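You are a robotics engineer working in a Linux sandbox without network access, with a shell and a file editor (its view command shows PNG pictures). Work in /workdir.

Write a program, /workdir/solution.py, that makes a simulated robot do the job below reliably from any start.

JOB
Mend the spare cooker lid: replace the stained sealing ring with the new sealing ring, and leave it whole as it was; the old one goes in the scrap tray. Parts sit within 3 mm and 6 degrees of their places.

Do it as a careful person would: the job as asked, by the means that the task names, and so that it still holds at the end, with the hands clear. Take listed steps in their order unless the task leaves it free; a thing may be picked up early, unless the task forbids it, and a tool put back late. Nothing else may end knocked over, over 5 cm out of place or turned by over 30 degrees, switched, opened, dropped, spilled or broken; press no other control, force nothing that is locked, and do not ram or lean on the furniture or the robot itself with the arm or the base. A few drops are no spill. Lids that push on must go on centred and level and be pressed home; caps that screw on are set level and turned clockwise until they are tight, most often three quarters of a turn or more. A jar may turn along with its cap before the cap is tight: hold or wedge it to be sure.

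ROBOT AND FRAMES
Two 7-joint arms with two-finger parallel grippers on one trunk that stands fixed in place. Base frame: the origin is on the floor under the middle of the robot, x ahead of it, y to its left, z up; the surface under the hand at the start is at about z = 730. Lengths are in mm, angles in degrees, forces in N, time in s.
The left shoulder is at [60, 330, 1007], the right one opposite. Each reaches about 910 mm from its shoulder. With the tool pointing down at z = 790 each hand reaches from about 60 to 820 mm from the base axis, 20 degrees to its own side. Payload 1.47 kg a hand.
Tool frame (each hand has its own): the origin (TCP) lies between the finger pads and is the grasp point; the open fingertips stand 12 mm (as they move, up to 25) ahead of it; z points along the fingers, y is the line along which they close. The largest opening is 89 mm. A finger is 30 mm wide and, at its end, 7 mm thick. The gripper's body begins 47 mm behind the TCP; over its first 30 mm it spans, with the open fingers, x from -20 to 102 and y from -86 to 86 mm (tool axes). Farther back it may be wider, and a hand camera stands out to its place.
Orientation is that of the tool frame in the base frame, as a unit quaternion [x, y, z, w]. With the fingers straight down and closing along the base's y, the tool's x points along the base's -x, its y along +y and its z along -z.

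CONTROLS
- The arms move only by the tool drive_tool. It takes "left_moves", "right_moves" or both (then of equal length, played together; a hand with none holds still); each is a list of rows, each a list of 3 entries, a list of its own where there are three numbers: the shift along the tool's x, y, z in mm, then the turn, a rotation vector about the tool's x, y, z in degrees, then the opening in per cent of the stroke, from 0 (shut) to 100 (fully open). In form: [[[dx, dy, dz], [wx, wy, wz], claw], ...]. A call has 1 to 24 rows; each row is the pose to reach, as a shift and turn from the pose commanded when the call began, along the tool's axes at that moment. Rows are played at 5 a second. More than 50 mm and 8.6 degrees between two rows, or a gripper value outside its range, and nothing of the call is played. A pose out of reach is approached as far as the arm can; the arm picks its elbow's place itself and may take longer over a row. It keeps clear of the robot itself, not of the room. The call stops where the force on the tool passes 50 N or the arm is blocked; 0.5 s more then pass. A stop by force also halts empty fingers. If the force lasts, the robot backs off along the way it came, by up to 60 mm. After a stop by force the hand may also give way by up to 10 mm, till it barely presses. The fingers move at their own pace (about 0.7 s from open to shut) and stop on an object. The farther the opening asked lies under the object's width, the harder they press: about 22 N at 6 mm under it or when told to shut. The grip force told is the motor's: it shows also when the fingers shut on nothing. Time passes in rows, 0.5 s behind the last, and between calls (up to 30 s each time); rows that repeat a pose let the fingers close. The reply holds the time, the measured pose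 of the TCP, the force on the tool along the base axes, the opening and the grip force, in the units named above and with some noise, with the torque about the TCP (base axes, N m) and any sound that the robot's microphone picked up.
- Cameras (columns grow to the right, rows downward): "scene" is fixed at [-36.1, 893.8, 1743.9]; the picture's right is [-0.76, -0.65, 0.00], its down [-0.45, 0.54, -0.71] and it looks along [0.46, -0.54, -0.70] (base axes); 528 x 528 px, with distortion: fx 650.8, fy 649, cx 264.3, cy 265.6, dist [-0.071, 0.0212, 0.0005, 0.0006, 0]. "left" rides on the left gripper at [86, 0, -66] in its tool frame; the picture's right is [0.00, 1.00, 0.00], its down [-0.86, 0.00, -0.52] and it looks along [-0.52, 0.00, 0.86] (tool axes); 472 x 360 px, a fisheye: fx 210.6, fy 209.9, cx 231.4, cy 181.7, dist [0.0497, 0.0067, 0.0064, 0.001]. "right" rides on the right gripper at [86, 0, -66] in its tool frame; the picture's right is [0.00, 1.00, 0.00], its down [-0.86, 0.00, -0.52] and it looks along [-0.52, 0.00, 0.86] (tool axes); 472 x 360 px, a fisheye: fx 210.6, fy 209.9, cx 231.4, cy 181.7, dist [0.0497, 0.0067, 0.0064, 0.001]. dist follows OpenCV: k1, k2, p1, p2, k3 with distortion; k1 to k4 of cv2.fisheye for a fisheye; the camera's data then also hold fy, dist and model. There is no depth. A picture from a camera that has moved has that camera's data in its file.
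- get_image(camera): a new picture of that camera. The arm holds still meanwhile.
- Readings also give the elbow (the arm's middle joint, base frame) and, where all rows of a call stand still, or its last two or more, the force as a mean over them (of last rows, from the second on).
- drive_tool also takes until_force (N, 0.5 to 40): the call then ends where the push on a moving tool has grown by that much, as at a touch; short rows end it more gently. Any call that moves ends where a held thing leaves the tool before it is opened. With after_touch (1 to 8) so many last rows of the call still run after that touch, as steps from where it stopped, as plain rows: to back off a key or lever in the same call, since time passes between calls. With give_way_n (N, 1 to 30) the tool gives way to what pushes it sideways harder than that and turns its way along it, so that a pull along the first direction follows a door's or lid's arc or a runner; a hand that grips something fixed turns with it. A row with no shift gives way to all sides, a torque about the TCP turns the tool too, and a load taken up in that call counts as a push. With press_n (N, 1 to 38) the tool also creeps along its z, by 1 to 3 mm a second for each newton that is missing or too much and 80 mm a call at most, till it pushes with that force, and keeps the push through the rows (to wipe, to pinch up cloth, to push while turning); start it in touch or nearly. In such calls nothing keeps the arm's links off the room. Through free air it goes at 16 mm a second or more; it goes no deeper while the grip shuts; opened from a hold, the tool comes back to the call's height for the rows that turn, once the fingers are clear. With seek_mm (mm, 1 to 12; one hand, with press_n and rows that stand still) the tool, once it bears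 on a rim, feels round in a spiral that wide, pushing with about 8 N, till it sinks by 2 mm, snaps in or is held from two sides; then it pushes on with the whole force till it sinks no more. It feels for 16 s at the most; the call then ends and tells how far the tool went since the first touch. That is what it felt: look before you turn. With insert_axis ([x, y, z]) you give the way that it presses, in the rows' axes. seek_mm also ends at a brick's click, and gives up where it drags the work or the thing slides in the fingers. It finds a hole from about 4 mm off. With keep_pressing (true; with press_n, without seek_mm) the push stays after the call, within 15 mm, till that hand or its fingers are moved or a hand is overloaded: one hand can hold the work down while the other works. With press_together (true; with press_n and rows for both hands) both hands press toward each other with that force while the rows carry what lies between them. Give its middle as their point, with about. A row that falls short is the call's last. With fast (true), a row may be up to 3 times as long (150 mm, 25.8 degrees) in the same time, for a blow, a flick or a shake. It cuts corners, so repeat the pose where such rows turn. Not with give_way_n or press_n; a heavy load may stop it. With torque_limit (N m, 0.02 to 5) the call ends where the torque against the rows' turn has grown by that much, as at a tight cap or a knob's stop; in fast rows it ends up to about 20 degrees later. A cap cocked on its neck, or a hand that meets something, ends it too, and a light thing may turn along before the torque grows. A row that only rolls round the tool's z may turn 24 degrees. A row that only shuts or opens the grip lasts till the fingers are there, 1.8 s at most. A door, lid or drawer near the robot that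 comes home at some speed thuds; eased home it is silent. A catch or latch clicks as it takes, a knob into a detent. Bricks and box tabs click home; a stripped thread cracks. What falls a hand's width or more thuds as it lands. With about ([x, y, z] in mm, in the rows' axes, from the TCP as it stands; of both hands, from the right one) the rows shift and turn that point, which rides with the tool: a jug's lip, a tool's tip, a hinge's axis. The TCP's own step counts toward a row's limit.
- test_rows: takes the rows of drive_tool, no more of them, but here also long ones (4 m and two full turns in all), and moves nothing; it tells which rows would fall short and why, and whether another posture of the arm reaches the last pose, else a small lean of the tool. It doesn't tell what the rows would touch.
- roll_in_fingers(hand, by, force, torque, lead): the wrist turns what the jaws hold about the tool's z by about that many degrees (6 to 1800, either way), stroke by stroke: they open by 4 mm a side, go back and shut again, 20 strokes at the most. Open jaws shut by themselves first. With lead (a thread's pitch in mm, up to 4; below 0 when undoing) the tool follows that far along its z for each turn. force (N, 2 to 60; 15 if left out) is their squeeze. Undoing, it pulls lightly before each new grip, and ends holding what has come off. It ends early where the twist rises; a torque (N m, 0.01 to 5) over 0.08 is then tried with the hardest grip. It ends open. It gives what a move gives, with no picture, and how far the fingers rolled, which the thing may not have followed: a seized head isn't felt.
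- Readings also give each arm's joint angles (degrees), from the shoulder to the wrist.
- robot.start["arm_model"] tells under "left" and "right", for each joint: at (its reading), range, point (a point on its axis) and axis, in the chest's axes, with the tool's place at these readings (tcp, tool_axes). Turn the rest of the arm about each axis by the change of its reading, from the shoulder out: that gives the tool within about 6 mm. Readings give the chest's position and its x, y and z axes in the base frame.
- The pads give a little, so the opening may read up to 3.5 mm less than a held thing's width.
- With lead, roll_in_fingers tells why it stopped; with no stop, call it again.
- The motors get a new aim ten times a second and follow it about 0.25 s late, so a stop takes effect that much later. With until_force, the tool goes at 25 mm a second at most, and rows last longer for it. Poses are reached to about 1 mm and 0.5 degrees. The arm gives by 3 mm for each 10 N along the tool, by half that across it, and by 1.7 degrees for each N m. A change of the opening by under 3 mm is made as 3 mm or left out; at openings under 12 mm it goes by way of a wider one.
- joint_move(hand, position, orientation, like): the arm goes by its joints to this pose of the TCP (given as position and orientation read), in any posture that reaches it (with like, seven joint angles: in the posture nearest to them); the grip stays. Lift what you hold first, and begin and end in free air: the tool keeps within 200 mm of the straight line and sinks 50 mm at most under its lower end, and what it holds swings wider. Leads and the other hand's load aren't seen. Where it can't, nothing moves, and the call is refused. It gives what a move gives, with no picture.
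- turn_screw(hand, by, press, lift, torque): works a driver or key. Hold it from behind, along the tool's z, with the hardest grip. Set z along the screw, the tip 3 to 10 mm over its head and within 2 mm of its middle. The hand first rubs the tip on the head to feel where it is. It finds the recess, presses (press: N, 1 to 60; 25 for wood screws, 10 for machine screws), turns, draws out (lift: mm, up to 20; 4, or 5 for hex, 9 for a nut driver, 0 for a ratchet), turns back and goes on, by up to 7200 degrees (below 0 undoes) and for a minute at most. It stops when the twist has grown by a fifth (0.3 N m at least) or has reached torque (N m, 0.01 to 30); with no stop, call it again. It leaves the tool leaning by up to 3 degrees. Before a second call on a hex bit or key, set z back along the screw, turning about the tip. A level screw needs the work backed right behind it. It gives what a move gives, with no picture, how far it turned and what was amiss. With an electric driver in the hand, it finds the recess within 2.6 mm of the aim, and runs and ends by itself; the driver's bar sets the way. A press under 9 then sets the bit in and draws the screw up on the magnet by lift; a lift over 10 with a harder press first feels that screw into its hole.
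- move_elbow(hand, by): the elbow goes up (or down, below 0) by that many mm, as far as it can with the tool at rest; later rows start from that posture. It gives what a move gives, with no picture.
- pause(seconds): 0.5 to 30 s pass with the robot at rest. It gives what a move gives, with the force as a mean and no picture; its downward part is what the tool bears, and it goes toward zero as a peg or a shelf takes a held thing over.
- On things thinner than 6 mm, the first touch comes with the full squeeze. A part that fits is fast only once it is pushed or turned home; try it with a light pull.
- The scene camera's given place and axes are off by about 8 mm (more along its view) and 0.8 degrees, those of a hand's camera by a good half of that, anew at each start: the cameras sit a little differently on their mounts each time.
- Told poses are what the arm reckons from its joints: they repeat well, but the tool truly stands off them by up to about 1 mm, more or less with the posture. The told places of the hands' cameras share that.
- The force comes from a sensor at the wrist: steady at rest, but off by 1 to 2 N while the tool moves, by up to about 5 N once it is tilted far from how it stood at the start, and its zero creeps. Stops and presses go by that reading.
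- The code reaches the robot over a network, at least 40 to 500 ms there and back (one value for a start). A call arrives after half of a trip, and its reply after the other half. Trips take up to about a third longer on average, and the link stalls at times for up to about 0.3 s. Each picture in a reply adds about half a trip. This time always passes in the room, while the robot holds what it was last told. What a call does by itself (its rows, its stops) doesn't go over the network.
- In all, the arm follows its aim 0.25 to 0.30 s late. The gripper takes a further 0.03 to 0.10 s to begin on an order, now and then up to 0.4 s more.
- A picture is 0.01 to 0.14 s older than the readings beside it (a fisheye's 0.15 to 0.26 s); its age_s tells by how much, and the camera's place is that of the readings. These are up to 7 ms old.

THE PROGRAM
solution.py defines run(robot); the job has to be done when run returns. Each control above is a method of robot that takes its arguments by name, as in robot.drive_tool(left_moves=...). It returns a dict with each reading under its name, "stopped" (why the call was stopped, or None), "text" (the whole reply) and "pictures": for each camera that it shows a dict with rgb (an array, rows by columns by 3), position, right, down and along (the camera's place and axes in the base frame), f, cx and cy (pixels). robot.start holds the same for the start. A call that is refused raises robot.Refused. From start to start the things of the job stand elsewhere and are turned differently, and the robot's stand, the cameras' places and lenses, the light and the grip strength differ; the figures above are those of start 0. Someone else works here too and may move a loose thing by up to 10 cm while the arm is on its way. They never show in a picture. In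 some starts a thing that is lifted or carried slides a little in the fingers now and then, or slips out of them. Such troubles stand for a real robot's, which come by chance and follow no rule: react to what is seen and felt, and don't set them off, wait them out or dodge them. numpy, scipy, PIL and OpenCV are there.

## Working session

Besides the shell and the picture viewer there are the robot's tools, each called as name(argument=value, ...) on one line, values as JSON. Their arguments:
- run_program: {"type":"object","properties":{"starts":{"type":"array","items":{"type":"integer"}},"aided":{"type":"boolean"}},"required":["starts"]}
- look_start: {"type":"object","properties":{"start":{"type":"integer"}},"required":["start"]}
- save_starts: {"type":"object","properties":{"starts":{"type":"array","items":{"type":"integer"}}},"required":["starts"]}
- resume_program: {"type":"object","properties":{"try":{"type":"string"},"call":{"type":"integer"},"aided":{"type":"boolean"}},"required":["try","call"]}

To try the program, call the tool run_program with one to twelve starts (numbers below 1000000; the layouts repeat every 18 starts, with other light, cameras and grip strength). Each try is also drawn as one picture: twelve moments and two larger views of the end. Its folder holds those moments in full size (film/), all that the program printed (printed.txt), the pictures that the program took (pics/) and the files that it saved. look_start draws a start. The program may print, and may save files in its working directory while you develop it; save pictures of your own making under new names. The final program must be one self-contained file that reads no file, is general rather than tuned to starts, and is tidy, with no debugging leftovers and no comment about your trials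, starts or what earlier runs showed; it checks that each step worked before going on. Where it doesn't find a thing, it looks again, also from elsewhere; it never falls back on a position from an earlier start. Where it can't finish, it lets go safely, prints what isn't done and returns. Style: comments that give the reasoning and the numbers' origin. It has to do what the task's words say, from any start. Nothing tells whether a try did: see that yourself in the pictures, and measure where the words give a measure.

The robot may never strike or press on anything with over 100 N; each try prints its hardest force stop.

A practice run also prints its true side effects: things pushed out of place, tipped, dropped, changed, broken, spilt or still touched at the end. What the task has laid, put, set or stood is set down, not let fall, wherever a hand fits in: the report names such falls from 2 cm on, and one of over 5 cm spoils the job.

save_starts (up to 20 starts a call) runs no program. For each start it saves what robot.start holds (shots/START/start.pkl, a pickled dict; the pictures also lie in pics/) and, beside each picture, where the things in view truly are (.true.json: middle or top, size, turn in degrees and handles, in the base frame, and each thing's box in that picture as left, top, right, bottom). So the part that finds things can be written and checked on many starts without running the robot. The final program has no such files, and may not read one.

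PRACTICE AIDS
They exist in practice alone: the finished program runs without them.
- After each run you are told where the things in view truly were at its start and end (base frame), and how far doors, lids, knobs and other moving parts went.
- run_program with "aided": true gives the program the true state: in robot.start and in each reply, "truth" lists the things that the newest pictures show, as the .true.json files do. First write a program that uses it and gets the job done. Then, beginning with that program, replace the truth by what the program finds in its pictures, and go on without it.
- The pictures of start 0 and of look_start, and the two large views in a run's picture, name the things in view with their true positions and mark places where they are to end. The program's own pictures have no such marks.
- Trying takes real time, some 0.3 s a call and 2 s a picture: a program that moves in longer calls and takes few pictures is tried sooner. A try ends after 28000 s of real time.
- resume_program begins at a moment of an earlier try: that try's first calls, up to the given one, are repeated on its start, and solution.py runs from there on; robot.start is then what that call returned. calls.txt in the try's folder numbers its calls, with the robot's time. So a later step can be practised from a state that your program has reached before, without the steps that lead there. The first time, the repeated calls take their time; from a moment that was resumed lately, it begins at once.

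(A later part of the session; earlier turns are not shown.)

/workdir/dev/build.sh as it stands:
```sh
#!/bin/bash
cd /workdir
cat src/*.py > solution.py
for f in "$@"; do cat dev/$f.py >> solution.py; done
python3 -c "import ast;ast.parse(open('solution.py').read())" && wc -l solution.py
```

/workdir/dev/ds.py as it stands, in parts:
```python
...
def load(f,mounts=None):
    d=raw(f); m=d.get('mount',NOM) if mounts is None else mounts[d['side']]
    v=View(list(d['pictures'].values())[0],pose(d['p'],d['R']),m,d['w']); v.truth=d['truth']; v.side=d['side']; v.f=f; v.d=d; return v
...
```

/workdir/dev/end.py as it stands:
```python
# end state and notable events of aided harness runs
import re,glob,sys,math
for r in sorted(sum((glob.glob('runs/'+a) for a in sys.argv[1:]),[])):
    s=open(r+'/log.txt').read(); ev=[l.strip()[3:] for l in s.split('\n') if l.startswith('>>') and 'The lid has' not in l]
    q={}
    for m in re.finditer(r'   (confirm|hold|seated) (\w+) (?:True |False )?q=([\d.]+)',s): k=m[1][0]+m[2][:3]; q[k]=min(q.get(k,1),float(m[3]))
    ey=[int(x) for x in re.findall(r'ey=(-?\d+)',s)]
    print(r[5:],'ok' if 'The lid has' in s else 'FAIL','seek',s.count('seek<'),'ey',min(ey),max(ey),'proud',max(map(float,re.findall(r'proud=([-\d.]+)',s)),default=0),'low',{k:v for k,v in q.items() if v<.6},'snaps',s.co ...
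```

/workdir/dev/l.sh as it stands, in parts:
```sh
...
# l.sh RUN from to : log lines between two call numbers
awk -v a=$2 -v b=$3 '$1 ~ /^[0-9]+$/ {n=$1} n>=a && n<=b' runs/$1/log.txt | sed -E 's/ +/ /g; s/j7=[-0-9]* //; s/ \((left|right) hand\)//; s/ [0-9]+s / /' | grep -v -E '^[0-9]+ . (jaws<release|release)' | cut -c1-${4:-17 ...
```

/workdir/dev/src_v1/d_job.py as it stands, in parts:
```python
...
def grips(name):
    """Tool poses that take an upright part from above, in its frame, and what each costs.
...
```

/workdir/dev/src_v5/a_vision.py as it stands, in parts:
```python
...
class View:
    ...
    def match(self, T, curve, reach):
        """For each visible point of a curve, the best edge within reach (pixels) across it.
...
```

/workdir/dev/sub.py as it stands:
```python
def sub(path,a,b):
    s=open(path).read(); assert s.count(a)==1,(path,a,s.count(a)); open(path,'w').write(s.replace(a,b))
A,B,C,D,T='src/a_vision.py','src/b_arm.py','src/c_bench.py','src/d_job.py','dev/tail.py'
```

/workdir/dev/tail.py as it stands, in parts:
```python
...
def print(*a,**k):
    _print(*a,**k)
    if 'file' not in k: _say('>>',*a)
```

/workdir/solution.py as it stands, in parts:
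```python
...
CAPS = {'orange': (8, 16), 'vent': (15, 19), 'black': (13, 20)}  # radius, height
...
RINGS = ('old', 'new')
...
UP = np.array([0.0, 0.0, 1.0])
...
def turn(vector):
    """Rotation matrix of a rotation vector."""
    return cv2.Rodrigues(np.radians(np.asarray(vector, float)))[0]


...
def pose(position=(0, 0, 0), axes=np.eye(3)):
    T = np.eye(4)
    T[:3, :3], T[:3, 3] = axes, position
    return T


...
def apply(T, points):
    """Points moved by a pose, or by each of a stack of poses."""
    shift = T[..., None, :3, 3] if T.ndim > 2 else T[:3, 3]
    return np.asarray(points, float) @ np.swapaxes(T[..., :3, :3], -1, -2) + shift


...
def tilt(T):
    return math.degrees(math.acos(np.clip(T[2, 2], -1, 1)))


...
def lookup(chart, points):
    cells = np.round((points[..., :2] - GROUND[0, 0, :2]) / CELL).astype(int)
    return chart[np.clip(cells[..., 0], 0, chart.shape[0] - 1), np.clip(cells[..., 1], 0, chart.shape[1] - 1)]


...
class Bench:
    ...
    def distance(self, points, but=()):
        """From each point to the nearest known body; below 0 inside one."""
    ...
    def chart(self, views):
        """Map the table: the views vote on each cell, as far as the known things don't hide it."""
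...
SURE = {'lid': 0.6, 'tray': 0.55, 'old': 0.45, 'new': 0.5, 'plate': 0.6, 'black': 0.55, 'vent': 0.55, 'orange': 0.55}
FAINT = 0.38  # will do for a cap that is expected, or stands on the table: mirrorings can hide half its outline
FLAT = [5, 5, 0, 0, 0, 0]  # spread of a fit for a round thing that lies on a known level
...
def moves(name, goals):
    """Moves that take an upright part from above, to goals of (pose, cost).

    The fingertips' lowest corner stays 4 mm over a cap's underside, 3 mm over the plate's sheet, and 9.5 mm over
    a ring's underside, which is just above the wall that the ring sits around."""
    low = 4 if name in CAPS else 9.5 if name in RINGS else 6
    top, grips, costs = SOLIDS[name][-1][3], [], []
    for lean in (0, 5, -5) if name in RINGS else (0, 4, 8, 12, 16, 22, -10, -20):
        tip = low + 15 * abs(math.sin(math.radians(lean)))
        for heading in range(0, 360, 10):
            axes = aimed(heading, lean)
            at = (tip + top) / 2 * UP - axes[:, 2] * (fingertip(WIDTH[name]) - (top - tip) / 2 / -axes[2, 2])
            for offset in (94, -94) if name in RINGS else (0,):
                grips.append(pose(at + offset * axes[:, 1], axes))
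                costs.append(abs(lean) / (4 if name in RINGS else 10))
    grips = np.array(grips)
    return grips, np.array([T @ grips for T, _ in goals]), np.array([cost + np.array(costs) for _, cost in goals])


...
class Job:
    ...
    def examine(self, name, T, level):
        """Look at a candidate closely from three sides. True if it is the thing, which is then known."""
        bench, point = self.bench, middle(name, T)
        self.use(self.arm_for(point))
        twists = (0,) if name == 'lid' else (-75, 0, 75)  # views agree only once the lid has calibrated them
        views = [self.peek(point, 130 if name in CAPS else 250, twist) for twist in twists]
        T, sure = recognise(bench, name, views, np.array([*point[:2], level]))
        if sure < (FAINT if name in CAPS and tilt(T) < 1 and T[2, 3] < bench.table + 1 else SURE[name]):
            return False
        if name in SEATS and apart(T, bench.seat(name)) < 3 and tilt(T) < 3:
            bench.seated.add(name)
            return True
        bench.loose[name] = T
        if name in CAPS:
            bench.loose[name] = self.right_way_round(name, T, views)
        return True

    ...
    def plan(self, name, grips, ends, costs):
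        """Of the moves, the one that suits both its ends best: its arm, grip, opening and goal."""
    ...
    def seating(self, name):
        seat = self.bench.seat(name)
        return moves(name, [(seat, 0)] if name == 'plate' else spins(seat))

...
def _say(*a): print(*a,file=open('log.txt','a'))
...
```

run_program(starts=[9,15,16,17], aided=true)

```text
start 9: the program ran to its end; ended at 508 s after 263 calls; force stops 0; side effects: none; picture: runs/031_start9/film.png
truly, at the start (base frame, mm): new sealing ring middle [452.0, 265.0, 738.0], turned -103.0 degrees; liner plate middle [550.0, -10.0, 814.0], turned -90.0 degrees; liner retaining cap middle [550.0, -10.0, 833.0], turned -90.0 degrees; vent shield middle [550.0, 46.0, 817.0], turned -90.0 degrees; float valve cap middle [590.0, -50.0, 815.0], turned -90.0 degrees; stained sealing ring middle [550.0, -10.0, 796.0], turned -90.0 degrees; scrap top [488.0, -319.0, 734.0], turned -84.0 degrees; spare cooker lid middle [550.0, -10.0, 787.0], turned -90.0 degrees; scrap tray middle [488.0, -319.0, 740.0], turned -84.0 degrees
truly, at the end (base frame, mm): new sealing ring middle [452.0, 265.0, 738.0], turned -103.0 degrees; liner plate middle [550.0, -10.0, 814.0], turned -90.0 degrees; liner retaining cap middle [550.0, -10.0, 833.0], turned -90.0 degrees; vent shield middle [550.0, 46.0, 817.0], turned -90.0 degrees; float valve cap middle [590.0, -50.0, 815.0], turned -90.0 degrees; stained sealing ring middle [550.0, -10.0, 796.0], turned -90.0 degrees; scrap top [488.0, -319.0, 734.0], turned -84.0 degrees

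start 15: the program ran to its end; ended at 436 s after 258 calls; force stops 0; side effects: none; picture: runs/031_start15/film.png
truly, at the start (base frame, mm): new sealing ring middle [614.0, 411.0, 738.0], turned 104.0 degrees; liner plate middle [700.0, 90.0, 814.0], turned -90.0 degrees; liner retaining cap middle [700.0, 90.0, 833.0], turned -90.0 degrees; vent shield middle [700.0, 146.0, 817.0], turned -90.0 degrees; float valve cap middle [740.0, 50.0, 815.0], turned -90.0 degrees; stained sealing ring middle [700.0, 90.0, 796.0], turned -90.0 degrees; scrap top [712.0, -200.0, 734.0], turned -80.0 degrees; spare cooker lid middle [700.0, 90.0, 787.0], turned -90.0 degrees; scrap tray middle [712.0, -200.0, 740.0], turned -80.0 degrees
truly, at the end (base frame, mm): new sealing ring middle [614.0, 411.0, 738.0], turned 104.0 degrees; liner plate middle [700.0, 90.0, 814.0], turned -90.0 degrees; liner retaining cap middle [700.0, 90.0, 833.0], turned -90.0 degrees; vent shield middle [700.0, 146.0, 817.0], turned -90.0 degrees; float valve cap middle [740.0, 50.0, 815.0], turned -90.0 degrees; stained sealing ring middle [700.0, 90.0, 796.0], turned -90.0 degrees; scrap top [712.0, -200.0, 734.0], turned -80.0 degrees

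start 16: the program ran to its end; ended at 427 s after 262 calls; force stops 0; side effects: none; picture: runs/031_start16/film.png
truly, at the start (base frame, mm): new sealing ring middle [600.0, 266.0, 738.0], turned -54.0 degrees; liner plate middle [550.0, -60.0, 814.0], turned -90.0 degrees; liner retaining cap middle [550.0, -60.0, 833.0], turned -90.0 degrees; vent shield middle [550.0, -4.0, 817.0], turned -90.0 degrees; float valve cap middle [590.0, -100.0, 815.0], turned -90.0 degrees; stained sealing ring middle [550.0, -60.0, 796.0], turned -90.0 degrees; scrap top [550.0, -354.0, 734.0], turned -102.0 degrees; scrap tray middle [550.0, -354.0, 740.0], turned -102.0 degrees; spare cooker lid middle [550.0, -60.0, 787.0], turned -90.0 degrees; leaflet middle [838.0, -152.0, 863.0], turned -83.0 degrees
truly, at the end (base frame, mm): new sealing ring middle [600.0, 266.0, 738.0], turned -54.0 degrees; liner plate middle [550.0, -60.0, 814.0], turned -90.0 degrees; liner retaining cap middle [550.0, -60.0, 833.0], turned -90.0 degrees; vent shield middle [550.0, -4.0, 817.0], turned -90.0 degrees; float valve cap middle [590.0, -100.0, 815.0], turned -90.0 degrees; stained sealing ring middle [550.0, -60.0, 796.0], turned -90.0 degrees; scrap top [550.0, -354.0, 734.0], turned -102.0 degrees

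start 17: the program ran to its end; ended at 458 s after 246 calls; force stops 0; side effects: none; picture: runs/031_start17/film.png
truly, at the start (base frame, mm): new sealing ring middle [592.0, 391.0, 738.0], turned 179.0 degrees; liner plate middle [650.0, 90.0, 814.0], turned -90.0 degrees; liner retaining cap middle [650.0, 90.0, 833.0], turned -90.0 degrees; vent shield middle [650.0, 146.0, 817.0], turned -90.0 degrees; float valve cap middle [690.0, 50.0, 815.0], turned -90.0 degrees; stained sealing ring middle [650.0, 90.0, 796.0], turned -90.0 degrees; scrap top [692.0, -221.0, 734.0], turned -103.0 degrees; scrap tray middle [692.0, -221.0, 740.0], turned -103.0 degrees; spare cooker lid middle [650.0, 90.0, 787.0], turned -90.0 degrees
truly, at the end (base frame, mm): new sealing ring middle [592.0, 391.0, 738.0], turned 179.0 degrees; liner plate middle [650.0, 90.0, 814.0], turned -90.0 degrees; liner retaining cap middle [650.0, 90.0, 833.0], turned -90.0 degrees; vent shield middle [650.0, 146.0, 817.0], turned -90.0 degrees; float valve cap middle [690.0, 50.0, 815.0], turned -90.0 degrees; stained sealing ring middle [650.0, 90.0, 796.0], turned -90.0 degrees; scrap top [692.0, -221.0, 734.0], turned -103.0 degrees
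```

```bash
cd /workdir; cat > dev/ey.py <<'E'
import re,glob,sys
for r in sorted(sum((glob.glob('runs/'+a) for a in sys.argv[1:]),[])):
    w={'r':[],'l':[]}; n=0
    for l in open(r+'/log.txt'):
        m=re.match(r'(\d+) \d+s ([lr]) (\S+) p=([-\d.,]+) .* ey=(-?\d+) sp=(\d+)',l)
        if m: w[m[2]].append((abs(int(m[5])),int(m[6]),m[1],m[4])); n+='ELBOW' in l
    print(r[5:],'elbow calls',n,'right',max(w['r']),'left',max(w['l']))
E
python3 dev/ey.py '031_*'; grep -h -B1 ELBOW runs/031_*/log.txt | sed -E 's/f=[-0-9.,]* w=[0-9.]* //; s/(left|right) hand out.*//' | grep -v '^--' | cut -c1-110 | head -50
```

```text
031_start15 elbow calls 1 right (406, 53, '134', '344.6,-274.1,941.4') left (434, 29, '159', '573.3,559.1,804.1')
031_start16 elbow calls 3 right (408, 55, '132', '343.7,-266.4,907.4') left (376, 23, '140', '317.6,266.3,839.2')
031_start17 elbow calls 0 right (398, 45, '124', '344.8,-273.7,941.9') left (430, 27, '147', '565.5,559.1,804.1')
031_start9 elbow calls 2 right (402, 52, '113', '303.6,-229.1,804.3') left (389, 20, '163', '537.0,467.4,804.7')
134 233s r hop<travel p=344.6,-274.1,941.4 t=0 j7=-52 ey=-406 sp=53   
135 234s r hop<travel p=344.8,-273.9,941.5 t=0 j7=-52 ey=-405 sp=52 ELBOW  
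113 192s r hop<travel p=317.2,-270.7,803.9 t=0 j7=-19 ey=-401 sp=59   
114 193s r hop<travel p=317.1,-270.7,803.9 t=0 j7=-27 ey=-372 sp=29 ELBOW  
131 218s r hop<travel p=343.6,-266.8,907.3 t=0 j7=-56 ey=-408 sp=55   
132 219s r hop<travel p=343.7,-266.4,907.4 t=0 j7=-56 ey=-408 sp=55 ELBOW  
133 220s r hop<travel p=345.9,-280.5,976.1 t=0 j7=-46 ey=-407 sp=56   
134 221s r hop<travel p=346.0,-280.6,976.1 t=0 j7=-46 ey=-407 sp=56 ELBOW  
113 225s r hop<travel p=303.6,-229.1,804.3 t=0 j7=14 ey=-402 sp=52   
114 226s r hop<travel p=303.8,-229.4,804.6 t=0 j7=1 ey=-357 sp=3 ELBOW  
134 261s r hop<travel p=345.1,-274.2,942.3 t=0 j7=-53 ey=-402 sp=49   
135 262s r hop<travel p=345.2,-274.1,942.2 t=0 j7=-53 ey=-402 sp=49 ELBOW  
```

```bash
cd /workdir && cp -r src dev/src_v6 && dev/build.sh tail caps
```

```text
1654 solution.py
```

run_program(starts=[9,27,35,4,14,19], aided=true)

```text
start 9: the program ran to its end; ended at 1198 s after 515 calls; force stops 0; side effects: none; picture: runs/032_start9/film.png
truly, at the start (base frame, mm): new sealing ring middle [452.0, 265.0, 738.0], turned -103.0 degrees; liner plate middle [550.0, -10.0, 814.0], turned -90.0 degrees; liner retaining cap middle [550.0, -10.0, 833.0], turned -90.0 degrees; vent shield middle [550.0, 46.0, 817.0], turned -90.0 degrees; float valve cap middle [590.0, -50.0, 815.0], turned -90.0 degrees; stained sealing ring middle [550.0, -10.0, 796.0], turned -90.0 degrees; scrap top [488.0, -319.0, 734.0], turned -84.0 degrees; spare cooker lid middle [550.0, -10.0, 787.0], turned -90.0 degrees; scrap tray middle [488.0, -319.0, 740.0], turned -84.0 degrees
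truly, at the end (base frame, mm): new sealing ring middle [452.0, 265.0, 738.0], turned -103.0 degrees; liner plate middle [549.0, -11.0, 814.0], turned -90.0 degrees; liner retaining cap middle [414.0, -165.0, 740.0], turned 114.0 degrees; vent shield middle [599.0, 190.0, 739.0], turned -127.0 degrees; float valve cap middle [379.0, 104.0, 738.0], turned 113.0 degrees; stained sealing ring middle [549.0, -11.0, 796.0], turned -90.0 degrees; scrap top [488.0, -319.0, 734.0], turned -84.0 degrees; scrap tray middle [488.0, -319.0, 740.0], turned -84.0 degrees; spare cooker lid middle [549.0, -11.0, 787.0], turned -90.0 degrees; leaflet middle [824.0, 32.0, 863.0], turned -100.0 degrees

start 27: the program ran to its end; ended at 455 s after 184 calls; force stops 0; side effects: none; picture: runs/032_start27/film.png
truly, at the start (base frame, mm): new sealing ring middle [452.0, 265.0, 738.0], turned -103.0 degrees; liner plate middle [550.0, -10.0, 814.0], turned -90.0 degrees; liner retaining cap middle [550.0, -10.0, 833.0], turned -90.0 degrees; vent shield middle [550.0, 46.0, 817.0], turned -90.0 degrees; float valve cap middle [590.0, -50.0, 815.0], turned -90.0 degrees; stained sealing ring middle [550.0, -10.0, 796.0], turned -90.0 degrees; scrap top [488.0, -319.0, 734.0], turned -84.0 degrees; spare cooker lid middle [550.0, -10.0, 787.0], turned -90.0 degrees; scrap tray middle [488.0, -319.0, 740.0], turned -84.0 degrees
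truly, at the end (base frame, mm): new sealing ring middle [452.0, 265.0, 738.0], turned -103.0 degrees; liner plate middle [550.0, -10.0, 814.0], turned -90.0 degrees; liner retaining cap middle [550.0, -10.0, 833.0], turned -90.0 degrees; vent shield middle [550.0, 46.0, 817.0], turned -90.0 degrees; float valve cap middle [652.0, 56.0, 738.0], turned -4.0 degrees; stained sealing ring middle [550.0, -10.0, 796.0], turned -90.0 degrees; scrap top [488.0, -319.0, 734.0], turned -84.0 degrees; scrap tray middle [488.0, -319.0, 740.0], turned -84.0 degrees; spare cooker lid middle [550.0, -10.0, 787.0], turned -90.0 degrees
gave up orange the float valve cap is nowhere to be seen

start 35: the program crashed; ended at 124 s after 60 calls; force stops 0; side effects: none; picture: runs/032_start35/film.png
truly, at the start (base frame, mm): new sealing ring middle [592.0, 391.0, 738.0], turned 179.0 degrees; liner plate middle [650.0, 90.0, 814.0], turned -90.0 degrees; liner retaining cap middle [650.0, 90.0, 833.0], turned -90.0 degrees; vent shield middle [650.0, 146.0, 817.0], turned -90.0 degrees; float valve cap middle [690.0, 50.0, 815.0], turned -90.0 degrees; stained sealing ring middle [650.0, 90.0, 796.0], turned -90.0 degrees; scrap top [692.0, -221.0, 734.0], turned -103.0 degrees; spare cooker lid middle [650.0, 90.0, 787.0], turned -90.0 degrees
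truly, at the end (base frame, mm): new sealing ring middle [592.0, 391.0, 738.0], turned 179.0 degrees; liner plate middle [650.0, 90.0, 814.0], turned -90.0 degrees; liner retaining cap middle [650.0, 91.0, 833.0], turned -90.0 degrees; vent shield middle [650.0, 147.0, 817.0], turned -90.0 degrees; float valve cap middle [590.0, -109.0, 738.0], turned -92.0 degrees; stained sealing ring middle [650.0, 90.0, 796.0], turned -90.0 degrees; scrap top [692.0, -221.0, 734.0], turned -103.0 degrees; scrap tray middle [692.0, -221.0, 740.0], turned -103.0 degrees; spare cooker lid middle [650.0, 91.0, 787.0], turned -90.0 degrees; leaflet middle [954.0, 13.0, 863.0], turned -88.0 degrees
float valve cap: it is not in the hand; trying again
Traceback (most recent call last):
  File "solution.py", line 1648, in run
    job.take(name,job.seating(name)); a=R.uniform(0,6.28); r=R.uniform(35,100)
    ~~~~~~~~^^^^^^^^^^^^^^^^^^^^^^^^
  File "solution.py", line 1291, in take
    arm, grip, opening, goal = self.plan(name, *options)
                               ~~~~~~~~~^^^^^^^^^^^^^^^^
  File "solution.py", line 1607, in w
    try: r=o(s,*a,**k)
           ~^^^^^^^^^^
  File "solution.py", line 1284, in plan
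    raise GiveUp(f'no hand fits around the {TITLES[name]}')
<run_path>.GiveUp: no hand fits around the float valve cap

start 4: the program ran to its end; ended at 1041 s after 482 calls; force stops 0; side effects: none; picture: runs/032_start4/film.png
truly, at the start (base frame, mm): new sealing ring middle [483.0, 330.0, 738.0], turned -121.0 degrees; liner plate middle [550.0, -10.0, 814.0], turned -90.0 degrees; liner retaining cap middle [550.0, -10.0, 833.0], turned -90.0 degrees; vent shield middle [550.0, 46.0, 817.0], turned -90.0 degrees; float valve cap middle [590.0, -50.0, 815.0], turned -90.0 degrees; stained sealing ring middle [550.0, -10.0, 796.0], turned -90.0 degrees; scrap top [524.0, -322.0, 734.0], turned -111.0 degrees; scrap tray middle [524.0, -322.0, 740.0], turned -111.0 degrees; spare cooker lid middle [550.0, -10.0, 787.0], turned -90.0 degrees
truly, at the end (base frame, mm): new sealing ring middle [483.0, 330.0, 738.0], turned -121.0 degrees; liner plate middle [550.0, -10.0, 814.0], turned -90.0 degrees; liner retaining cap middle [450.0, 175.0, 740.0], turned 26.0 degrees; vent shield middle [361.0, 200.0, 739.0], turned 159.0 degrees; float valve cap middle [399.0, 130.0, 738.0], turned 50.0 degrees; stained sealing ring middle [549.0, -10.0, 796.0], turned -90.0 degrees; spare cooker lid middle [549.0, -10.0, 787.0], turned -90.0 degrees; leaflet middle [831.0, 102.0, 863.0], turned -81.0 degrees

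start 14: the program ran to its end; ended at 615 s after 293 calls; force stops 0; side effects: none; picture: runs/032_start14/film.png
truly, at the start (base frame, mm): new sealing ring middle [437.0, 282.0, 738.0], turned 59.0 degrees; liner plate middle [550.0, -10.0, 814.0], turned -90.0 degrees; liner retaining cap middle [550.0, -10.0, 833.0], turned -90.0 degrees; vent shield middle [550.0, 46.0, 817.0], turned -90.0 degrees; float valve cap middle [590.0, -50.0, 815.0], turned -90.0 degrees; stained sealing ring middle [550.0, -10.0, 796.0], turned -90.0 degrees; scrap top [449.0, -278.0, 734.0], turned -90.0 degrees; spare cooker lid middle [550.0, -10.0, 787.0], turned -90.0 degrees; scrap tray middle [449.0, -278.0, 740.0], turned -90.0 degrees
truly, at the end (base frame, mm): new sealing ring middle [437.0, 282.0, 738.0], turned 59.0 degrees; liner plate middle [550.0, -10.0, 814.0], turned -90.0 degrees; liner retaining cap middle [550.0, -10.0, 833.0], turned -90.0 degrees; vent shield middle [496.0, 36.0, 817.0], turned -144.0 degrees; float valve cap middle [379.0, 104.0, 738.0], turned 155.0 degrees; stained sealing ring middle [550.0, -10.0, 796.0], turned -90.0 degrees; scrap top [449.0, -278.0, 734.0], turned -90.0 degrees; spare cooker lid middle [550.0, -10.0, 787.0], turned -90.0 degrees; leaflet middle [822.0, 45.0, 863.0], turned -97.0 degrees; scrap tray middle [449.0, -278.0, 740.0], turned -90.0 degrees
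gave up vent the vent shield is nowhere to be seen

start 19: the program ran to its end; ended at 990 s after 438 calls; force stops 0; side effects: none; picture: runs/032_start19/film.png
truly, at the start (base frame, mm): new sealing ring middle [689.0, 219.0, 738.0], turned -68.0 degrees; liner plate middle [700.0, -60.0, 814.0], turned -90.0 degrees; liner retaining cap middle [700.0, -60.0, 833.0], turned -90.0 degrees; vent shield middle [700.0, -4.0, 817.0], turned -90.0 degrees; float valve cap middle [740.0, -100.0, 815.0], turned -90.0 degrees; stained sealing ring middle [700.0, -60.0, 796.0], turned -90.0 degrees; scrap top [640.0, -350.0, 734.0], turned -98.0 degrees; spare cooker lid middle [700.0, -60.0, 787.0], turned -90.0 degrees; scrap tray middle [640.0, -350.0, 740.0], turned -98.0 degrees
truly, at the end (base frame, mm): new sealing ring middle [689.0, 219.0, 738.0], turned -68.0 degrees; liner plate middle [700.0, -60.0, 814.0], turned -90.0 degrees; liner retaining cap middle [524.0, -169.0, 740.0], turned -99.0 degrees; vent shield middle [570.0, 100.0, 739.0], turned -165.0 degrees; float valve cap middle [437.0, -158.0, 738.0], turned -165.0 degrees; stained sealing ring middle [700.0, -60.0, 796.0], turned -90.0 degrees; scrap top [640.0, -350.0, 734.0], turned -98.0 degrees; spare cooker lid middle [700.0, -60.0, 787.0], turned -90.0 degrees; scrap tray middle [640.0, -350.0, 740.0], turned -98.0 degrees
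float valve cap: it lies the other way round; trying again
```

```bash
cd /workdir && n=$(grep -n 'DROPPED vent' runs/032_start14/log.txt | tail -1 | cut -d: -f1); sed -n "$((n-4)),$((n+75))p" runs/032_start14/log.txt | sed -E 's/ +/ /g; s/j7=[-0-9]* //; s/f=[-0-9.,]* w=[0-9.]* //' | grep -v 'hop<travel' | cut -c1-150; ls runs/032_start14/*sightings*.pkl | head -30; cat dev/mont.py
```

```text
160 351s r jaws p=494.6,36.1,892.9 t=10 ey=-262 sp=29 vent:496,36,817/-144/0
161 353s r jaws p=494.6,36.1,892.8 t=10 ey=-262 sp=29 
162 354s r jaws<check_held p=494.6,36.1,892.8 t=10 ey=-262 sp=29 
>> DROPPED vent it is not in the hand
165 362s r unwind<retire p=349.9,-330.5,1216.8 t=0 ey=-334 sp=4 J=[2.1, -28.1, -1.3, 101.3, -0.7, 106.7, -14.3]
168 pic peek<sightings<search 
 recognise vent 1 q=0.40 err=45.0,11.0,5.1 dyaw=60.7 tilt=90.0/0
170 pic peek<examine<search 
173 pic peek<examine<search 
176 pic peek<examine<search 
 recognise vent 3 q=0.29 err=42.9,11.2,5.1 dyaw=78.6 tilt=90.0/0
179 pic peek<sightings<search 
182 pic peek<sightings<search 
184 pic peek<sightings<search 
187 pic peek<examine<search 
190 pic peek<examine<search 
193 pic peek<examine<search 
 recognise vent 3 q=0.55 err=-0.7,-0.3,-0.2 dyaw=54.0 tilt=0.0/0
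195 pic peek<sightings<search 
197 pic peek<sightings<search 
 recognise vent 1 q=0.34 err=50.1,12.5,5.1 dyaw=-0.5 tilt=90.0/0
200 pic peek<examine<search 
203 pic peek<examine<search 
206 pic peek<examine<search 
 recognise vent 3 q=0.26 err=49.7,16.2,5.1 dyaw=130.5 tilt=90.0/0
209 474s l unwind<retire p=350.0,330.5,1216.8 t=0 ey=333 sp=3 J=[1.2, -28.2, -0.8, 101.4, -0.4, 106.6, -14.5]
212 pic peek<sightings<search 
214 pic peek<sightings<search 
 recognise vent 1 q=0.48 err=7.0,-631.4,-77.2 dyaw=54.0 tilt=0.0/0
 recognise vent 1 q=0.42 err=234.9,-647.1,-71.9 dyaw=107.4 tilt=90.0/0
 recognise vent 1 q=0.41 err=39.6,-628.5,-77.2 dyaw=54.0 tilt=0.0/0
 recognise vent 1 q=0.33 err=-9.1,-625.7,-77.2 dyaw=54.0 tilt=0.0/0
 recognise vent 1 q=0.46 err=51.8,14.5,5.1 dyaw=146.5 tilt=90.0/0
217 pic peek<examine<search 
220 pic peek<examine<search 
223 pic peek<examine<search 
 recognise vent 3 q=0.36 err=8.6,-634.2,-78.8 dyaw=51.0 tilt=50.9/0
226 504s r unwind<retire p=350.7,-330.3,1216.9 t=0 ey=-332 sp=2 J=[0.7, -27.9, -0.5, 101.1, -0.1, 106.9, -14.7]
runs/032_start14/066_peek_sightings.pkl
runs/032_start14/068_peek_sightings.pkl
runs/032_start14/070_peek_sightings.pkl
runs/032_start14/072_peek_sightings.pkl
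runs/032_start14/105_peek_sightings.pkl
runs/032_start14/107_peek_sightings.pkl
runs/032_start14/109_peek_sightings.pkl
runs/032_start14/111_peek_sightings.pkl
runs/032_start14/168_peek_sightings.pkl
runs/032_start14/179_peek_sightings.pkl
runs/032_start14/182_peek_sightings.pkl
runs/032_start14/184_peek_sightings.pkl
runs/032_start14/195_peek_sightings.pkl
runs/032_start14/197_peek_sightings.pkl
runs/032_start14/212_peek_sightings.pkl
runs/032_start14/214_peek_sightings.pkl
runs/032_start14/236_peek_sightings.pkl
runs/032_start14/254_peek_sightings.pkl
runs/032_start14/269_peek_sightings.pkl
runs/032_start14/271_peek_sightings.pkl
import sys,pickle,cv2,numpy as np
from PIL import Image
def load(f):
    if f.endswith('.pkl'):
        return list(pickle.load(open(f,'rb'))['pictures'].values())[0]['rgb']
    return np.array(Image.open(f).convert('RGB'))
def mont(ims,cols,k,out,names=None):
    ims=[cv2.resize(i,None,fx=k,fy=k,interpolation=cv2.INTER_CUBIC) for i in ims]
    h=max(i.shape[0] for i in ims); w=max(i.shape[1] for i in ims)
    rows=(len(ims)+cols-1)//cols
    M=np.zeros((rows*h,cols*w,3),np.uint8)
    for n,i in enumerate(ims):
        i=i.copy()
        if names: cv2.putText(i,names[n],(3,14),0,0.5,(255,255,0),1)
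        M[n//cols*h:n//cols*h+i.shape[0],n%cols*w:n%cols*w+i.shape[1]]=i
    Image.fromarray(M).save(out)
if __name__=='__main__':
    out,cols,k=sys.argv[1],int(sys.argv[2]),float(sys.argv[3])
    fs=sys.argv[4:]
    mont([load(f) for f in fs],cols,k,out,[f.split('/')[-1] for f in fs])
```

```bash
cd /workdir && python3 - <<'E'
import re,glob,collections,math
D=collections.defaultdict(list)
for r in sorted(glob.glob('runs/02[4-9]_*')+glob.glob('runs/032_*')):
    z={}
    for l in open(r+'/log.txt'):
        for k,x,y,zz in re.findall(r'(\w+):(-?\d+),(-?\d+),(-?\d+)/',l): z[k]=int(zz)
        m=re.match(r'   recognise (orange|vent|black) 3 q=([\d.]+) err=([-\d.]+),([-\d.]+),([-\d.]+) dyaw=\S+ tilt=([\d.]+)',l)
        if m:
            e=[float(m[i]) for i in (3,4,5)]; t=float(m[6]); est=z.get(m[1],0)+e[2]
            D[(m[1],'lid' if est>770 else 'table','up' if t<1 else 'side' if abs(t-90)<.05 else 'askew',math.hypot(*e)<5)].append(float(m[2]))
for k in sorted(D): v=sorted(D[k]); print(k,len(v),v[:8] if k[3] else v[-8:])
E
```

```text
('black', 'lid', 'askew', True) 3 [0.57, 0.72, 0.82]
('black', 'lid', 'side', True) 2 [0.46, 0.82]
('black', 'lid', 'up', True) 12 [0.84, 0.86, 0.86, 0.88, 0.88, 0.89, 0.9, 0.91]
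('black', 'table', 'askew', False) 13 [0.32, 0.35, 0.53, 0.54, 0.55, 0.57, 0.58, 0.58]
('black', 'table', 'askew', True) 6 [0.75, 0.76, 0.77, 0.8, 0.85, 0.86]
('black', 'table', 'side', False) 35 [0.24, 0.24, 0.24, 0.24, 0.25, 0.26, 0.26, 0.26]
('black', 'table', 'up', False) 1 [0.12]
('black', 'table', 'up', True) 10 [0.47, 0.62, 0.7, 0.73, 0.77, 0.8, 0.81, 0.82]
('orange', 'lid', 'askew', True) 17 [0.57, 0.72, 0.77, 0.81, 0.83, 0.83, 0.84, 0.85]
('orange', 'lid', 'side', False) 1 [0.24]
('orange', 'lid', 'side', True) 3 [0.78, 0.8, 0.87]
('orange', 'lid', 'up', True) 13 [0.69, 0.83, 0.85, 0.85, 0.85, 0.89, 0.91, 0.92]
('orange', 'table', 'askew', False) 1 [0.94]
('orange', 'table', 'askew', True) 11 [0.9, 0.9, 0.9, 0.9, 0.92, 0.93, 0.95, 0.95]
('orange', 'table', 'side', False) 1 [0.01]
('orange', 'table', 'side', True) 16 [0.0, 0.71, 0.76, 0.77, 0.77, 0.8, 0.81, 0.83]
('orange', 'table', 'up', True) 21 [0.79, 0.82, 0.82, 0.83, 0.83, 0.84, 0.85, 0.86]
('vent', 'lid', 'askew', False) 9 [0.38, 0.4, 0.41, 0.41, 0.42, 0.45, 0.46, 0.46]
('vent', 'lid', 'side', False) 8 [0.22, 0.24, 0.25, 0.26, 0.26, 0.28, 0.29, 0.46]
('vent', 'lid', 'side', True) 2 [0.68, 0.69]
('vent', 'lid', 'up', False) 2 [0.0, 0.23]
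('vent', 'lid', 'up', True) 19 [0.55, 0.6, 0.62, 0.63, 0.64, 0.64, 0.65, 0.65]
('vent', 'table', 'askew', False) 26 [0.39, 0.39, 0.4, 0.42, 0.43, 0.43, 0.53, 0.57]
('vent', 'table', 'askew', True) 3 [0.56, 0.61, 0.69]
('vent', 'table', 'side', False) 10 [0.24, 0.25, 0.27, 0.32, 0.34, 0.35, 0.35, 0.42]
('vent', 'table', 'side', True) 1 [0.56]
('vent', 'table', 'up', False) 2 [0.0, 0.0]
('vent', 'table', 'up', True) 10 [0.46, 0.5, 0.51, 0.61, 0.63, 0.67, 0.69, 0.71]
```

```bash
cd /workdir && python3 - <<'E'
exec(open('dev/sub.py').read())
sub(D,'''        if sure < (FAINT if name in CAPS and tilt(T) < 1 and T[2, 3] < bench.table + 1 else SURE[name]):''','''        if sure < (FAINT if name in CAPS and tilt(T) < 1 else SURE[name]):''')
sub(D,'''FAINT = 0.38  # will do for a cap that is expected, or stands on the table: mirrorings can hide half its outline''','''FAINT = 0.38  # will do for a cap that is expected, or stands on an end: mirrorings can hide half its outline''')
sub(D,'''    a ring's underside, which is just above the wall that the ring sits around."""
    low = 4 if name in CAPS else 9.5 if name in RINGS else 6
''','''    a ring's underside, which is just above the wall that the ring sits around. A ring is taken by its own wall. A
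    cap that stands close to something is taken 9 off the fingers' middle, so that they don't stand out past it."""
    low = 4 if name in CAPS else 9.5 if name in RINGS else 6
    offsets = [(0, 0), (9, 0), (-9, 0)] if name in CAPS else [(0, 94), (0, -94)] if name in RINGS else [(0, 0)]
''')
sub(D,'''            for offset in (94, -94) if name in RINGS else (0,):
                grips.append(pose(at + offset * axes[:, 1], axes))
                costs.append(abs(lean) / (4 if name in RINGS else 10))
''','''            for x, y in offsets:
                grips.append(pose(at + turn(heading * UP) @ [x, y, 0], axes))
                costs.append(abs(lean) / (4 if name in RINGS else 10) + 4 * (x != 0))
''')
E
dev/build.sh; awk 'length>120' src/*.py; python3 - <<'E'
import pickle,glob,sys,time,math,random
sys.path.insert(0,'/workdir')
import numpy as np
import solution as S
class R: pass
st=pickle.load(open('/workdir/shots/0/start.pkl','rb')); r=R(); r.start=st
random.seed(1)
for run in ('032_start35','027_start32','027_start33','027_start37'):
    room,head,things=pickle.load(open(f'/workdir/runs/{run}/chart.bin','rb'))
    J=S.Job(r); b=J.bench; b.room,b.headroom=room,head
    b.loose={k:things[k] for k in ('lid','new','tray')}
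    for name in ('orange','vent','black'):
        ok=0;n=0;bad=[];aside=0;t0=time.time()
        b.seated={'old','plate','black','vent','orange'}-{name}
        while n<25:
            p=np.array([random.uniform(250,820),random.uniform(-480,480),b.table])
            d=b.distance(p+8*S.UP+[0,0,0]*np.ones(3)+0*p,but=[name]) if 0 else None
            tb=b.table; b.table=0; d=b.distance(p+10*S.UP,but=[name])-S.CAPS[name][0]; b.table=tb
            if not(0<d<8) or S.lookup(b.room,p)<25: continue
            n+=1; b.loose[name]=S.pose(p)
            try: a,g,o,goal=J.plan(name,*J.seating(name)); ok+=1; aside+=np.linalg.norm(S.apply(g,[0,0,20])[:2])>6
            except S.GiveUp: bad.append((p[:2].round().tolist(),round(float(np.linalg.norm(p[:2]-b.loose['lid'][:2,3])))))
        b.loose.pop(name)
        print(run,name,ok,n,'aside',aside,f'{(time.time()-t0)/n:.2f}s',bad)
E
```

```text
1561 solution.py
032_start35 orange 23 25 aside 19 0.71s [([785.0, -114.0], 245), ([725.0, -15.0], 129)]
032_start35 vent 24 25 aside 6 0.77s [([783.0, 50.0], 139)]
032_start35 black 24 25 aside 9 0.77s [([770.0, 22.0], 138)]
027_start32 orange 25 25 aside 22 0.92s []
027_start32 vent 25 25 aside 5 0.86s []
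027_start32 black 25 25 aside 12 0.81s []
027_start33 orange 18 25 aside 16 0.80s [([659.0, 347.0], 260), ([813.0, 151.0], 128), ([820.0, -314.0], 422), ([794.0, 180.0], 130), ([819.0, -72.0], 202), ([678.0, 459.0], 370), ([682.0, 370.0], 280)]
027_start33 vent 23 25 aside 8 0.76s [([805.0, 183.0], 140), ([814.0, 166.0], 137)]
027_start33 black 23 25 aside 13 0.82s [([817.0, -57.0], 189), ([779.0, 204.0], 138)]
027_start37 orange 19 25 aside 16 0.77s [([797.0, 251.0], 325), ([803.0, -143.0], 133), ([617.0, 243.0], 313), ([786.0, 269.0], 339), ([809.0, -137.0], 134), ([794.0, 192.0], 268)]
027_start37 vent 25 25 aside 6 0.83s []
027_start37 black 23 25 aside 10 0.63s [([783.0, -166.0], 136), ([792.0, 46.0], 140)]
```

```bash
cd /workdir && python3 - <<'E'
exec(open('dev/sub.py').read())
sub(D,"is taken 9 off the fingers' middle","is taken 11 off the fingers' middle")
sub(D,"[(0, 0), (9, 0), (-9, 0)]","[(0, 0), (11, 0), (-11, 0)]")
E
awk 'length>120' src/*.py; dev/build.sh tail; sed -i 's/+ 4 \* (x != 0))/+ 4 * (x != __X__))/' solution.py; sed -i 's/__X__/_ASIDE[0]/' solution.py; cat >> solution.py <<'E'
_ASIDE=[0]
_run0=run
def run(robot):
    import zlib
    _ASIDE[0]=11 if robot.start['left_position'][2] and zlib.crc32(robot.start['pictures']['left']['rgb'].tobytes())%2 else -11
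    _say('aside',_ASIDE); _run0(robot)
E
grep -n "_ASIDE" solution.py
```

```text
1639 solution.py
941:                costs.append(abs(lean) / (4 if name in RINGS else 10) + 4 * (x != _ASIDE[0]))
1640:_ASIDE=[0]
1644:    _ASIDE[0]=11 if robot.start['left_position'][2] and zlib.crc32(robot.start['pictures']['left']['rgb'].tobytes())%2 else -11
1645:    _say('aside',_ASIDE); _run0(robot)
```

run_program(starts=[44,45,51,55], aided=true)

```text
start 44: the program ran to its end; ended at 482 s after 254 calls; force stops 0; side effects: none; picture: runs/033_start44/film.png
truly, at the start (base frame, mm): new sealing ring middle [555.0, 283.0, 738.0], turned -5.0 degrees; liner plate middle [600.0, -60.0, 814.0], turned -90.0 degrees; liner retaining cap middle [600.0, -60.0, 833.0], turned -90.0 degrees; vent shield middle [600.0, -4.0, 817.0], turned -90.0 degrees; float valve cap middle [640.0, -100.0, 815.0], turned -90.0 degrees; stained sealing ring middle [600.0, -60.0, 796.0], turned -90.0 degrees; scrap top [582.0, -371.0, 734.0], turned -67.0 degrees; spare cooker lid middle [600.0, -60.0, 787.0], turned -90.0 degrees
truly, at the end (base frame, mm): new sealing ring middle [598.0, -61.0, 796.0], turned -5.0 degrees; liner plate middle [598.0, -61.0, 814.0], turned -90.0 degrees; liner retaining cap middle [599.0, -61.0, 833.0], turned -90.0 degrees; vent shield middle [599.0, -5.0, 817.0], turned -90.0 degrees; float valve cap middle [639.0, -101.0, 815.0], turned -91.0 degrees; stained sealing ring middle [582.0, -372.0, 742.0], turned -54.0 degrees; scrap top [582.0, -371.0, 734.0], turned -67.0 degrees
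stained ring: it is not in the hand; trying again
The lid has its new ring and is whole again; the stained ring is in the scrap tray.

start 45: the program ran to its end; ended at 448 s after 250 calls; force stops 0; side effects: none; picture: runs/033_start45/film.png
truly, at the start (base frame, mm): new sealing ring middle [452.0, 265.0, 738.0], turned -103.0 degrees; liner plate middle [550.0, -10.0, 814.0], turned -90.0 degrees; liner retaining cap middle [550.0, -10.0, 833.0], turned -90.0 degrees; vent shield middle [550.0, 46.0, 817.0], turned -90.0 degrees; float valve cap middle [590.0, -50.0, 815.0], turned -90.0 degrees; stained sealing ring middle [550.0, -10.0, 796.0], turned -90.0 degrees; scrap top [488.0, -319.0, 734.0], turned -84.0 degrees; spare cooker lid middle [550.0, -10.0, 787.0], turned -90.0 degrees; scrap tray middle [488.0, -319.0, 740.0], turned -84.0 degrees
truly, at the end (base frame, mm): new sealing ring middle [549.0, -10.0, 796.0], turned -103.0 degrees; liner plate middle [548.0, -10.0, 814.0], turned -90.0 degrees; liner retaining cap middle [549.0, -10.0, 833.0], turned 11.0 degrees; vent shield middle [549.0, 46.0, 817.0], turned -86.0 degrees; float valve cap middle [589.0, -50.0, 815.0], turned -86.0 degrees; stained sealing ring middle [489.0, -317.0, 742.0], turned -85.0 degrees; scrap top [488.0, -319.0, 734.0], turned -84.0 degrees
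new ring: the fingers did not get hold of it; trying again
The lid has its new ring and is whole again; the stained ring is in the scrap tray.

start 51: the program ran to its end; ended at 469 s after 251 calls; force stops 0; side effects: none; picture: runs/033_start51/film.png
truly, at the start (base frame, mm): new sealing ring middle [614.0, 411.0, 738.0], turned 104.0 degrees; liner plate middle [700.0, 90.0, 814.0], turned -90.0 degrees; liner retaining cap middle [700.0, 90.0, 833.0], turned -90.0 degrees; vent shield middle [700.0, 146.0, 817.0], turned -90.0 degrees; float valve cap middle [740.0, 50.0, 815.0], turned -90.0 degrees; stained sealing ring middle [700.0, 90.0, 796.0], turned -90.0 degrees; scrap top [712.0, -200.0, 734.0], turned -80.0 degrees; scrap tray middle [712.0, -200.0, 740.0], turned -80.0 degrees; spare cooker lid middle [700.0, 90.0, 787.0], turned -90.0 degrees
truly, at the end (base frame, mm): new sealing ring middle [700.0, 90.0, 796.0], turned 103.0 degrees; liner plate middle [700.0, 89.0, 814.0], turned -91.0 degrees; liner retaining cap middle [699.0, 90.0, 833.0], turned -90.0 degrees; vent shield middle [700.0, 146.0, 817.0], turned -76.0 degrees; float valve cap middle [739.0, 50.0, 815.0], turned -89.0 degrees; stained sealing ring middle [711.0, -201.0, 742.0], turned -79.0 degrees; scrap top [712.0, -200.0, 734.0], turned -80.0 degrees
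vent shield: the vent shield is not where it was; trying again
The lid has its new ring and is whole again; the stained ring is in the scrap tray.

start 55: the program ran to its end; ended at 459 s after 227 calls; force stops 0; side effects: none; picture: runs/033_start55/film.png
truly, at the start (base frame, mm): new sealing ring middle [689.0, 219.0, 738.0], turned -68.0 degrees; liner plate middle [700.0, -60.0, 814.0], turned -90.0 degrees; liner retaining cap middle [700.0, -60.0, 833.0], turned -90.0 degrees; vent shield middle [700.0, -4.0, 817.0], turned -90.0 degrees; float valve cap middle [740.0, -100.0, 815.0], turned -90.0 degrees; stained sealing ring middle [700.0, -60.0, 796.0], turned -90.0 degrees; scrap top [640.0, -350.0, 734.0], turned -98.0 degrees; scrap tray middle [640.0, -350.0, 740.0], turned -98.0 degrees; spare cooker lid middle [700.0, -60.0, 787.0], turned -90.0 degrees
truly, at the end (base frame, mm): new sealing ring middle [700.0, -61.0, 796.0], turned -69.0 degrees; liner plate middle [698.0, -60.0, 814.0], turned -90.0 degrees; liner retaining cap middle [699.0, -60.0, 833.0], turned -89.0 degrees; vent shield middle [699.0, -4.0, 817.0], turned -90.0 degrees; float valve cap middle [739.0, -101.0, 815.0], turned -90.0 degrees; stained sealing ring middle [640.0, -353.0, 742.0], turned -98.0 degrees; scrap top [640.0, -350.0, 734.0], turned -98.0 degrees
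The lid has its new ring and is whole again; the stained ring is in the scrap tray.
```

```bash
cd /workdir && python3 dev/end.py '033_*'; python3 dev/ey.py '033_*'; grep -h '^aside' runs/033_*/log.txt; for s in 44 45 51; do echo == $s; grep -B9 -A2 '^>> .*trying' runs/033_start$s/log.txt | sed -E 's/ +/ /g; s/j7=[-0-9]* //' | cut -c1-190; done
```

```text
033_start44 ok seek 0 ey -368 352 proud -0.0 low {} snaps 3 
033_start45 ok seek 0 ey -355 351 proud -0.1 low {} snaps 3 
033_start51 ok seek 0 ey -364 393 proud -0.03 low {'hven': 0.55} snaps 3 
033_start55 ok seek 0 ey -335 332 proud 0.18 low {} snaps 3 
033_start44 elbow calls 0 right (368, 7, '135', '555.2,-461.7,767.9') left (352, 7, '151', '571.5,374.5,764.2')
033_start45 elbow calls 0 right (355, 26, '128', '349.6,-331.0,1215.6') left (351, 4, '134', '381.7,253.0,923.3')
033_start51 elbow calls 0 right (364, 34, '24', '350.5,-329.9,1218.3') left (393, 3, '141', '614.5,505.8,765.8')
033_start55 elbow calls 0 right (335, 4, '226', '348.5,-328.8,1216.1') left (332, 2, '1', '349.9,330.2,1216.6')
aside [11]
aside [11]
aside [11]
aside [-11]
== 44
104 203s r hop<travel p=538.8,-134.2,867.4 f=-0.2,-0.3,0.1 w=25.9 t=0 ey=-289 sp=8 
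105 pic take<scrap 
 confirm lid q=0.94 err=-1.0,-0.4,-0.6 dyaw=0.5 tilt=0.0/0
106 205s r take<scrap p=538.8,-132.6,844.5 f=-0.1,-0.7,0.3 w=25.9 t=0 ey=-285 sp=9 
107 207s r feel<take p=539.2,-133.3,822.4 f=-0.3,-0.3,0.3 w=25.9 t=0 ey=-282 sp=10 
108 208s r jaws<take p=539.6,-133.5,822.7 f=0.0,-0.9,0.6 w=12.8 t=0 ey=-283 sp=10 old:599,-61,796/-90/0
109 211s r take<scrap p=542.8,-129.1,838.3 f=-0.2,-0.1,-0.7 w=12.5 t=0 ey=-283 sp=10 old:601,-56,811/-90/0
110 216s r hop<travel p=566.5,-411.9,898.4 f=-0.1,-0.9,0.3 w=0.0 t=0 ey=-345 sp=3 row 20 (right hand): the held thing left the tool old:602,-308,758/-78/0
111 218s r jaws<check_held p=566.3,-412.4,898.5 f=-0.1,-0.2,0.4 w=20.8 t=0 ey=-345 sp=3 
>> stained ring: it is not in the hand; trying again
112 220s r hop<travel p=603.6,-323.4,963.6 f=-0.1,-0.4,0.2 w=88.8 t=0 ey=-331 sp=3 
113 pic peek<sightings<search 
== 45
 plan new right twist=-52>-25 lean=0 open=26 to=551,-10,790
120 224s r hop<travel p=452.0,171.2,810.9 f=0.3,-0.2,0.1 w=26.4 t=0 ey=-160 sp=25 
121 pic take<fit_on<put_on 
 confirm new q=0.91 err=1.8,-0.1,0.7 dyaw=13.0 tilt=0.0/0
122 225s r take<fit_on p=454.1,170.3,788.1 f=0.0,-0.1,0.2 w=26.4 t=0 ey=-156 sp=25 new:383,241,738/-103/0
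123 227s r feel<take p=454.3,172.3,769.3 f=-0.8,-0.6,3.7 w=26.4 t=0 ey=-151 sp=26 row 9 (right hand): TOUCH new:383,241,736/-103/0
124 228s r jaws<withdraw p=454.3,172.3,769.3 f=-0.6,-0.5,3.7 w=26.4 t=0 ey=-151 sp=26 
125 230s r withdraw<take p=454.5,171.4,783.0 f=0.5,-0.2,0.0 w=26.4 t=0 ey=-154 sp=25 new:383,241,738/-103/0
126 231s r withdraw<take p=454.2,171.5,802.7 f=0.2,-0.4,0.2 w=26.4 t=0 ey=-158 sp=25 
>> new ring: the fingers did not get hold of it; trying again
127 232s r hop<travel p=454.0,171.4,820.1 f=0.2,-0.4,0.1 w=26.4 t=0 ey=-161 sp=24 
128 238s r hop<travel p=349.6,-331.0,1215.6 f=0.4,-0.3,0.1 w=88.8 t=0 ey=-355 sp=26 
== 51
190 357s l hop<travel p=711.5,84.9,883.5 f=-0.3,-0.2,0.1 w=0.0 t=4 ey=251 sp=11 
191 359s l feel_top<is_clicked p=712.1,85.8,875.4 f=-0.1,-0.1,0.2 w=0.0 t=4 ey=251 sp=11 
192 361s l feel<feel_top p=711.1,85.4,869.4 f=-0.3,-0.2,0.4 w=0.0 t=4 ey=250 sp=11 row 8 (left hand): TOUCH 
 top black 843.81 proud=-0.13
 plan vent left twist=-2>-5 lean=4 open=44 to=702,146,808
193 363s l hop<travel p=711.3,85.5,895.1 f=-0.2,0.0,0.3 w=0.0 t=4 ey=251 sp=11 
194 367s l hop<travel p=507.3,182.0,792.1 f=-0.2,0.0,0.3 w=43.5 t=4 ey=300 sp=9 vent:548,158,739/-74/0
195 pic take<fit_on<put_on 
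 ! confirm ('vent',) the vent shield is not where it was q=0.00
>> vent shield: the vent shield is not where it was; trying again
196 370s l hop<travel p=504.4,183.2,964.3 f=-0.2,-0.1,0.1 w=88.8 t=0 ey=314 sp=0 
197 pic peek<sightings<search 
```

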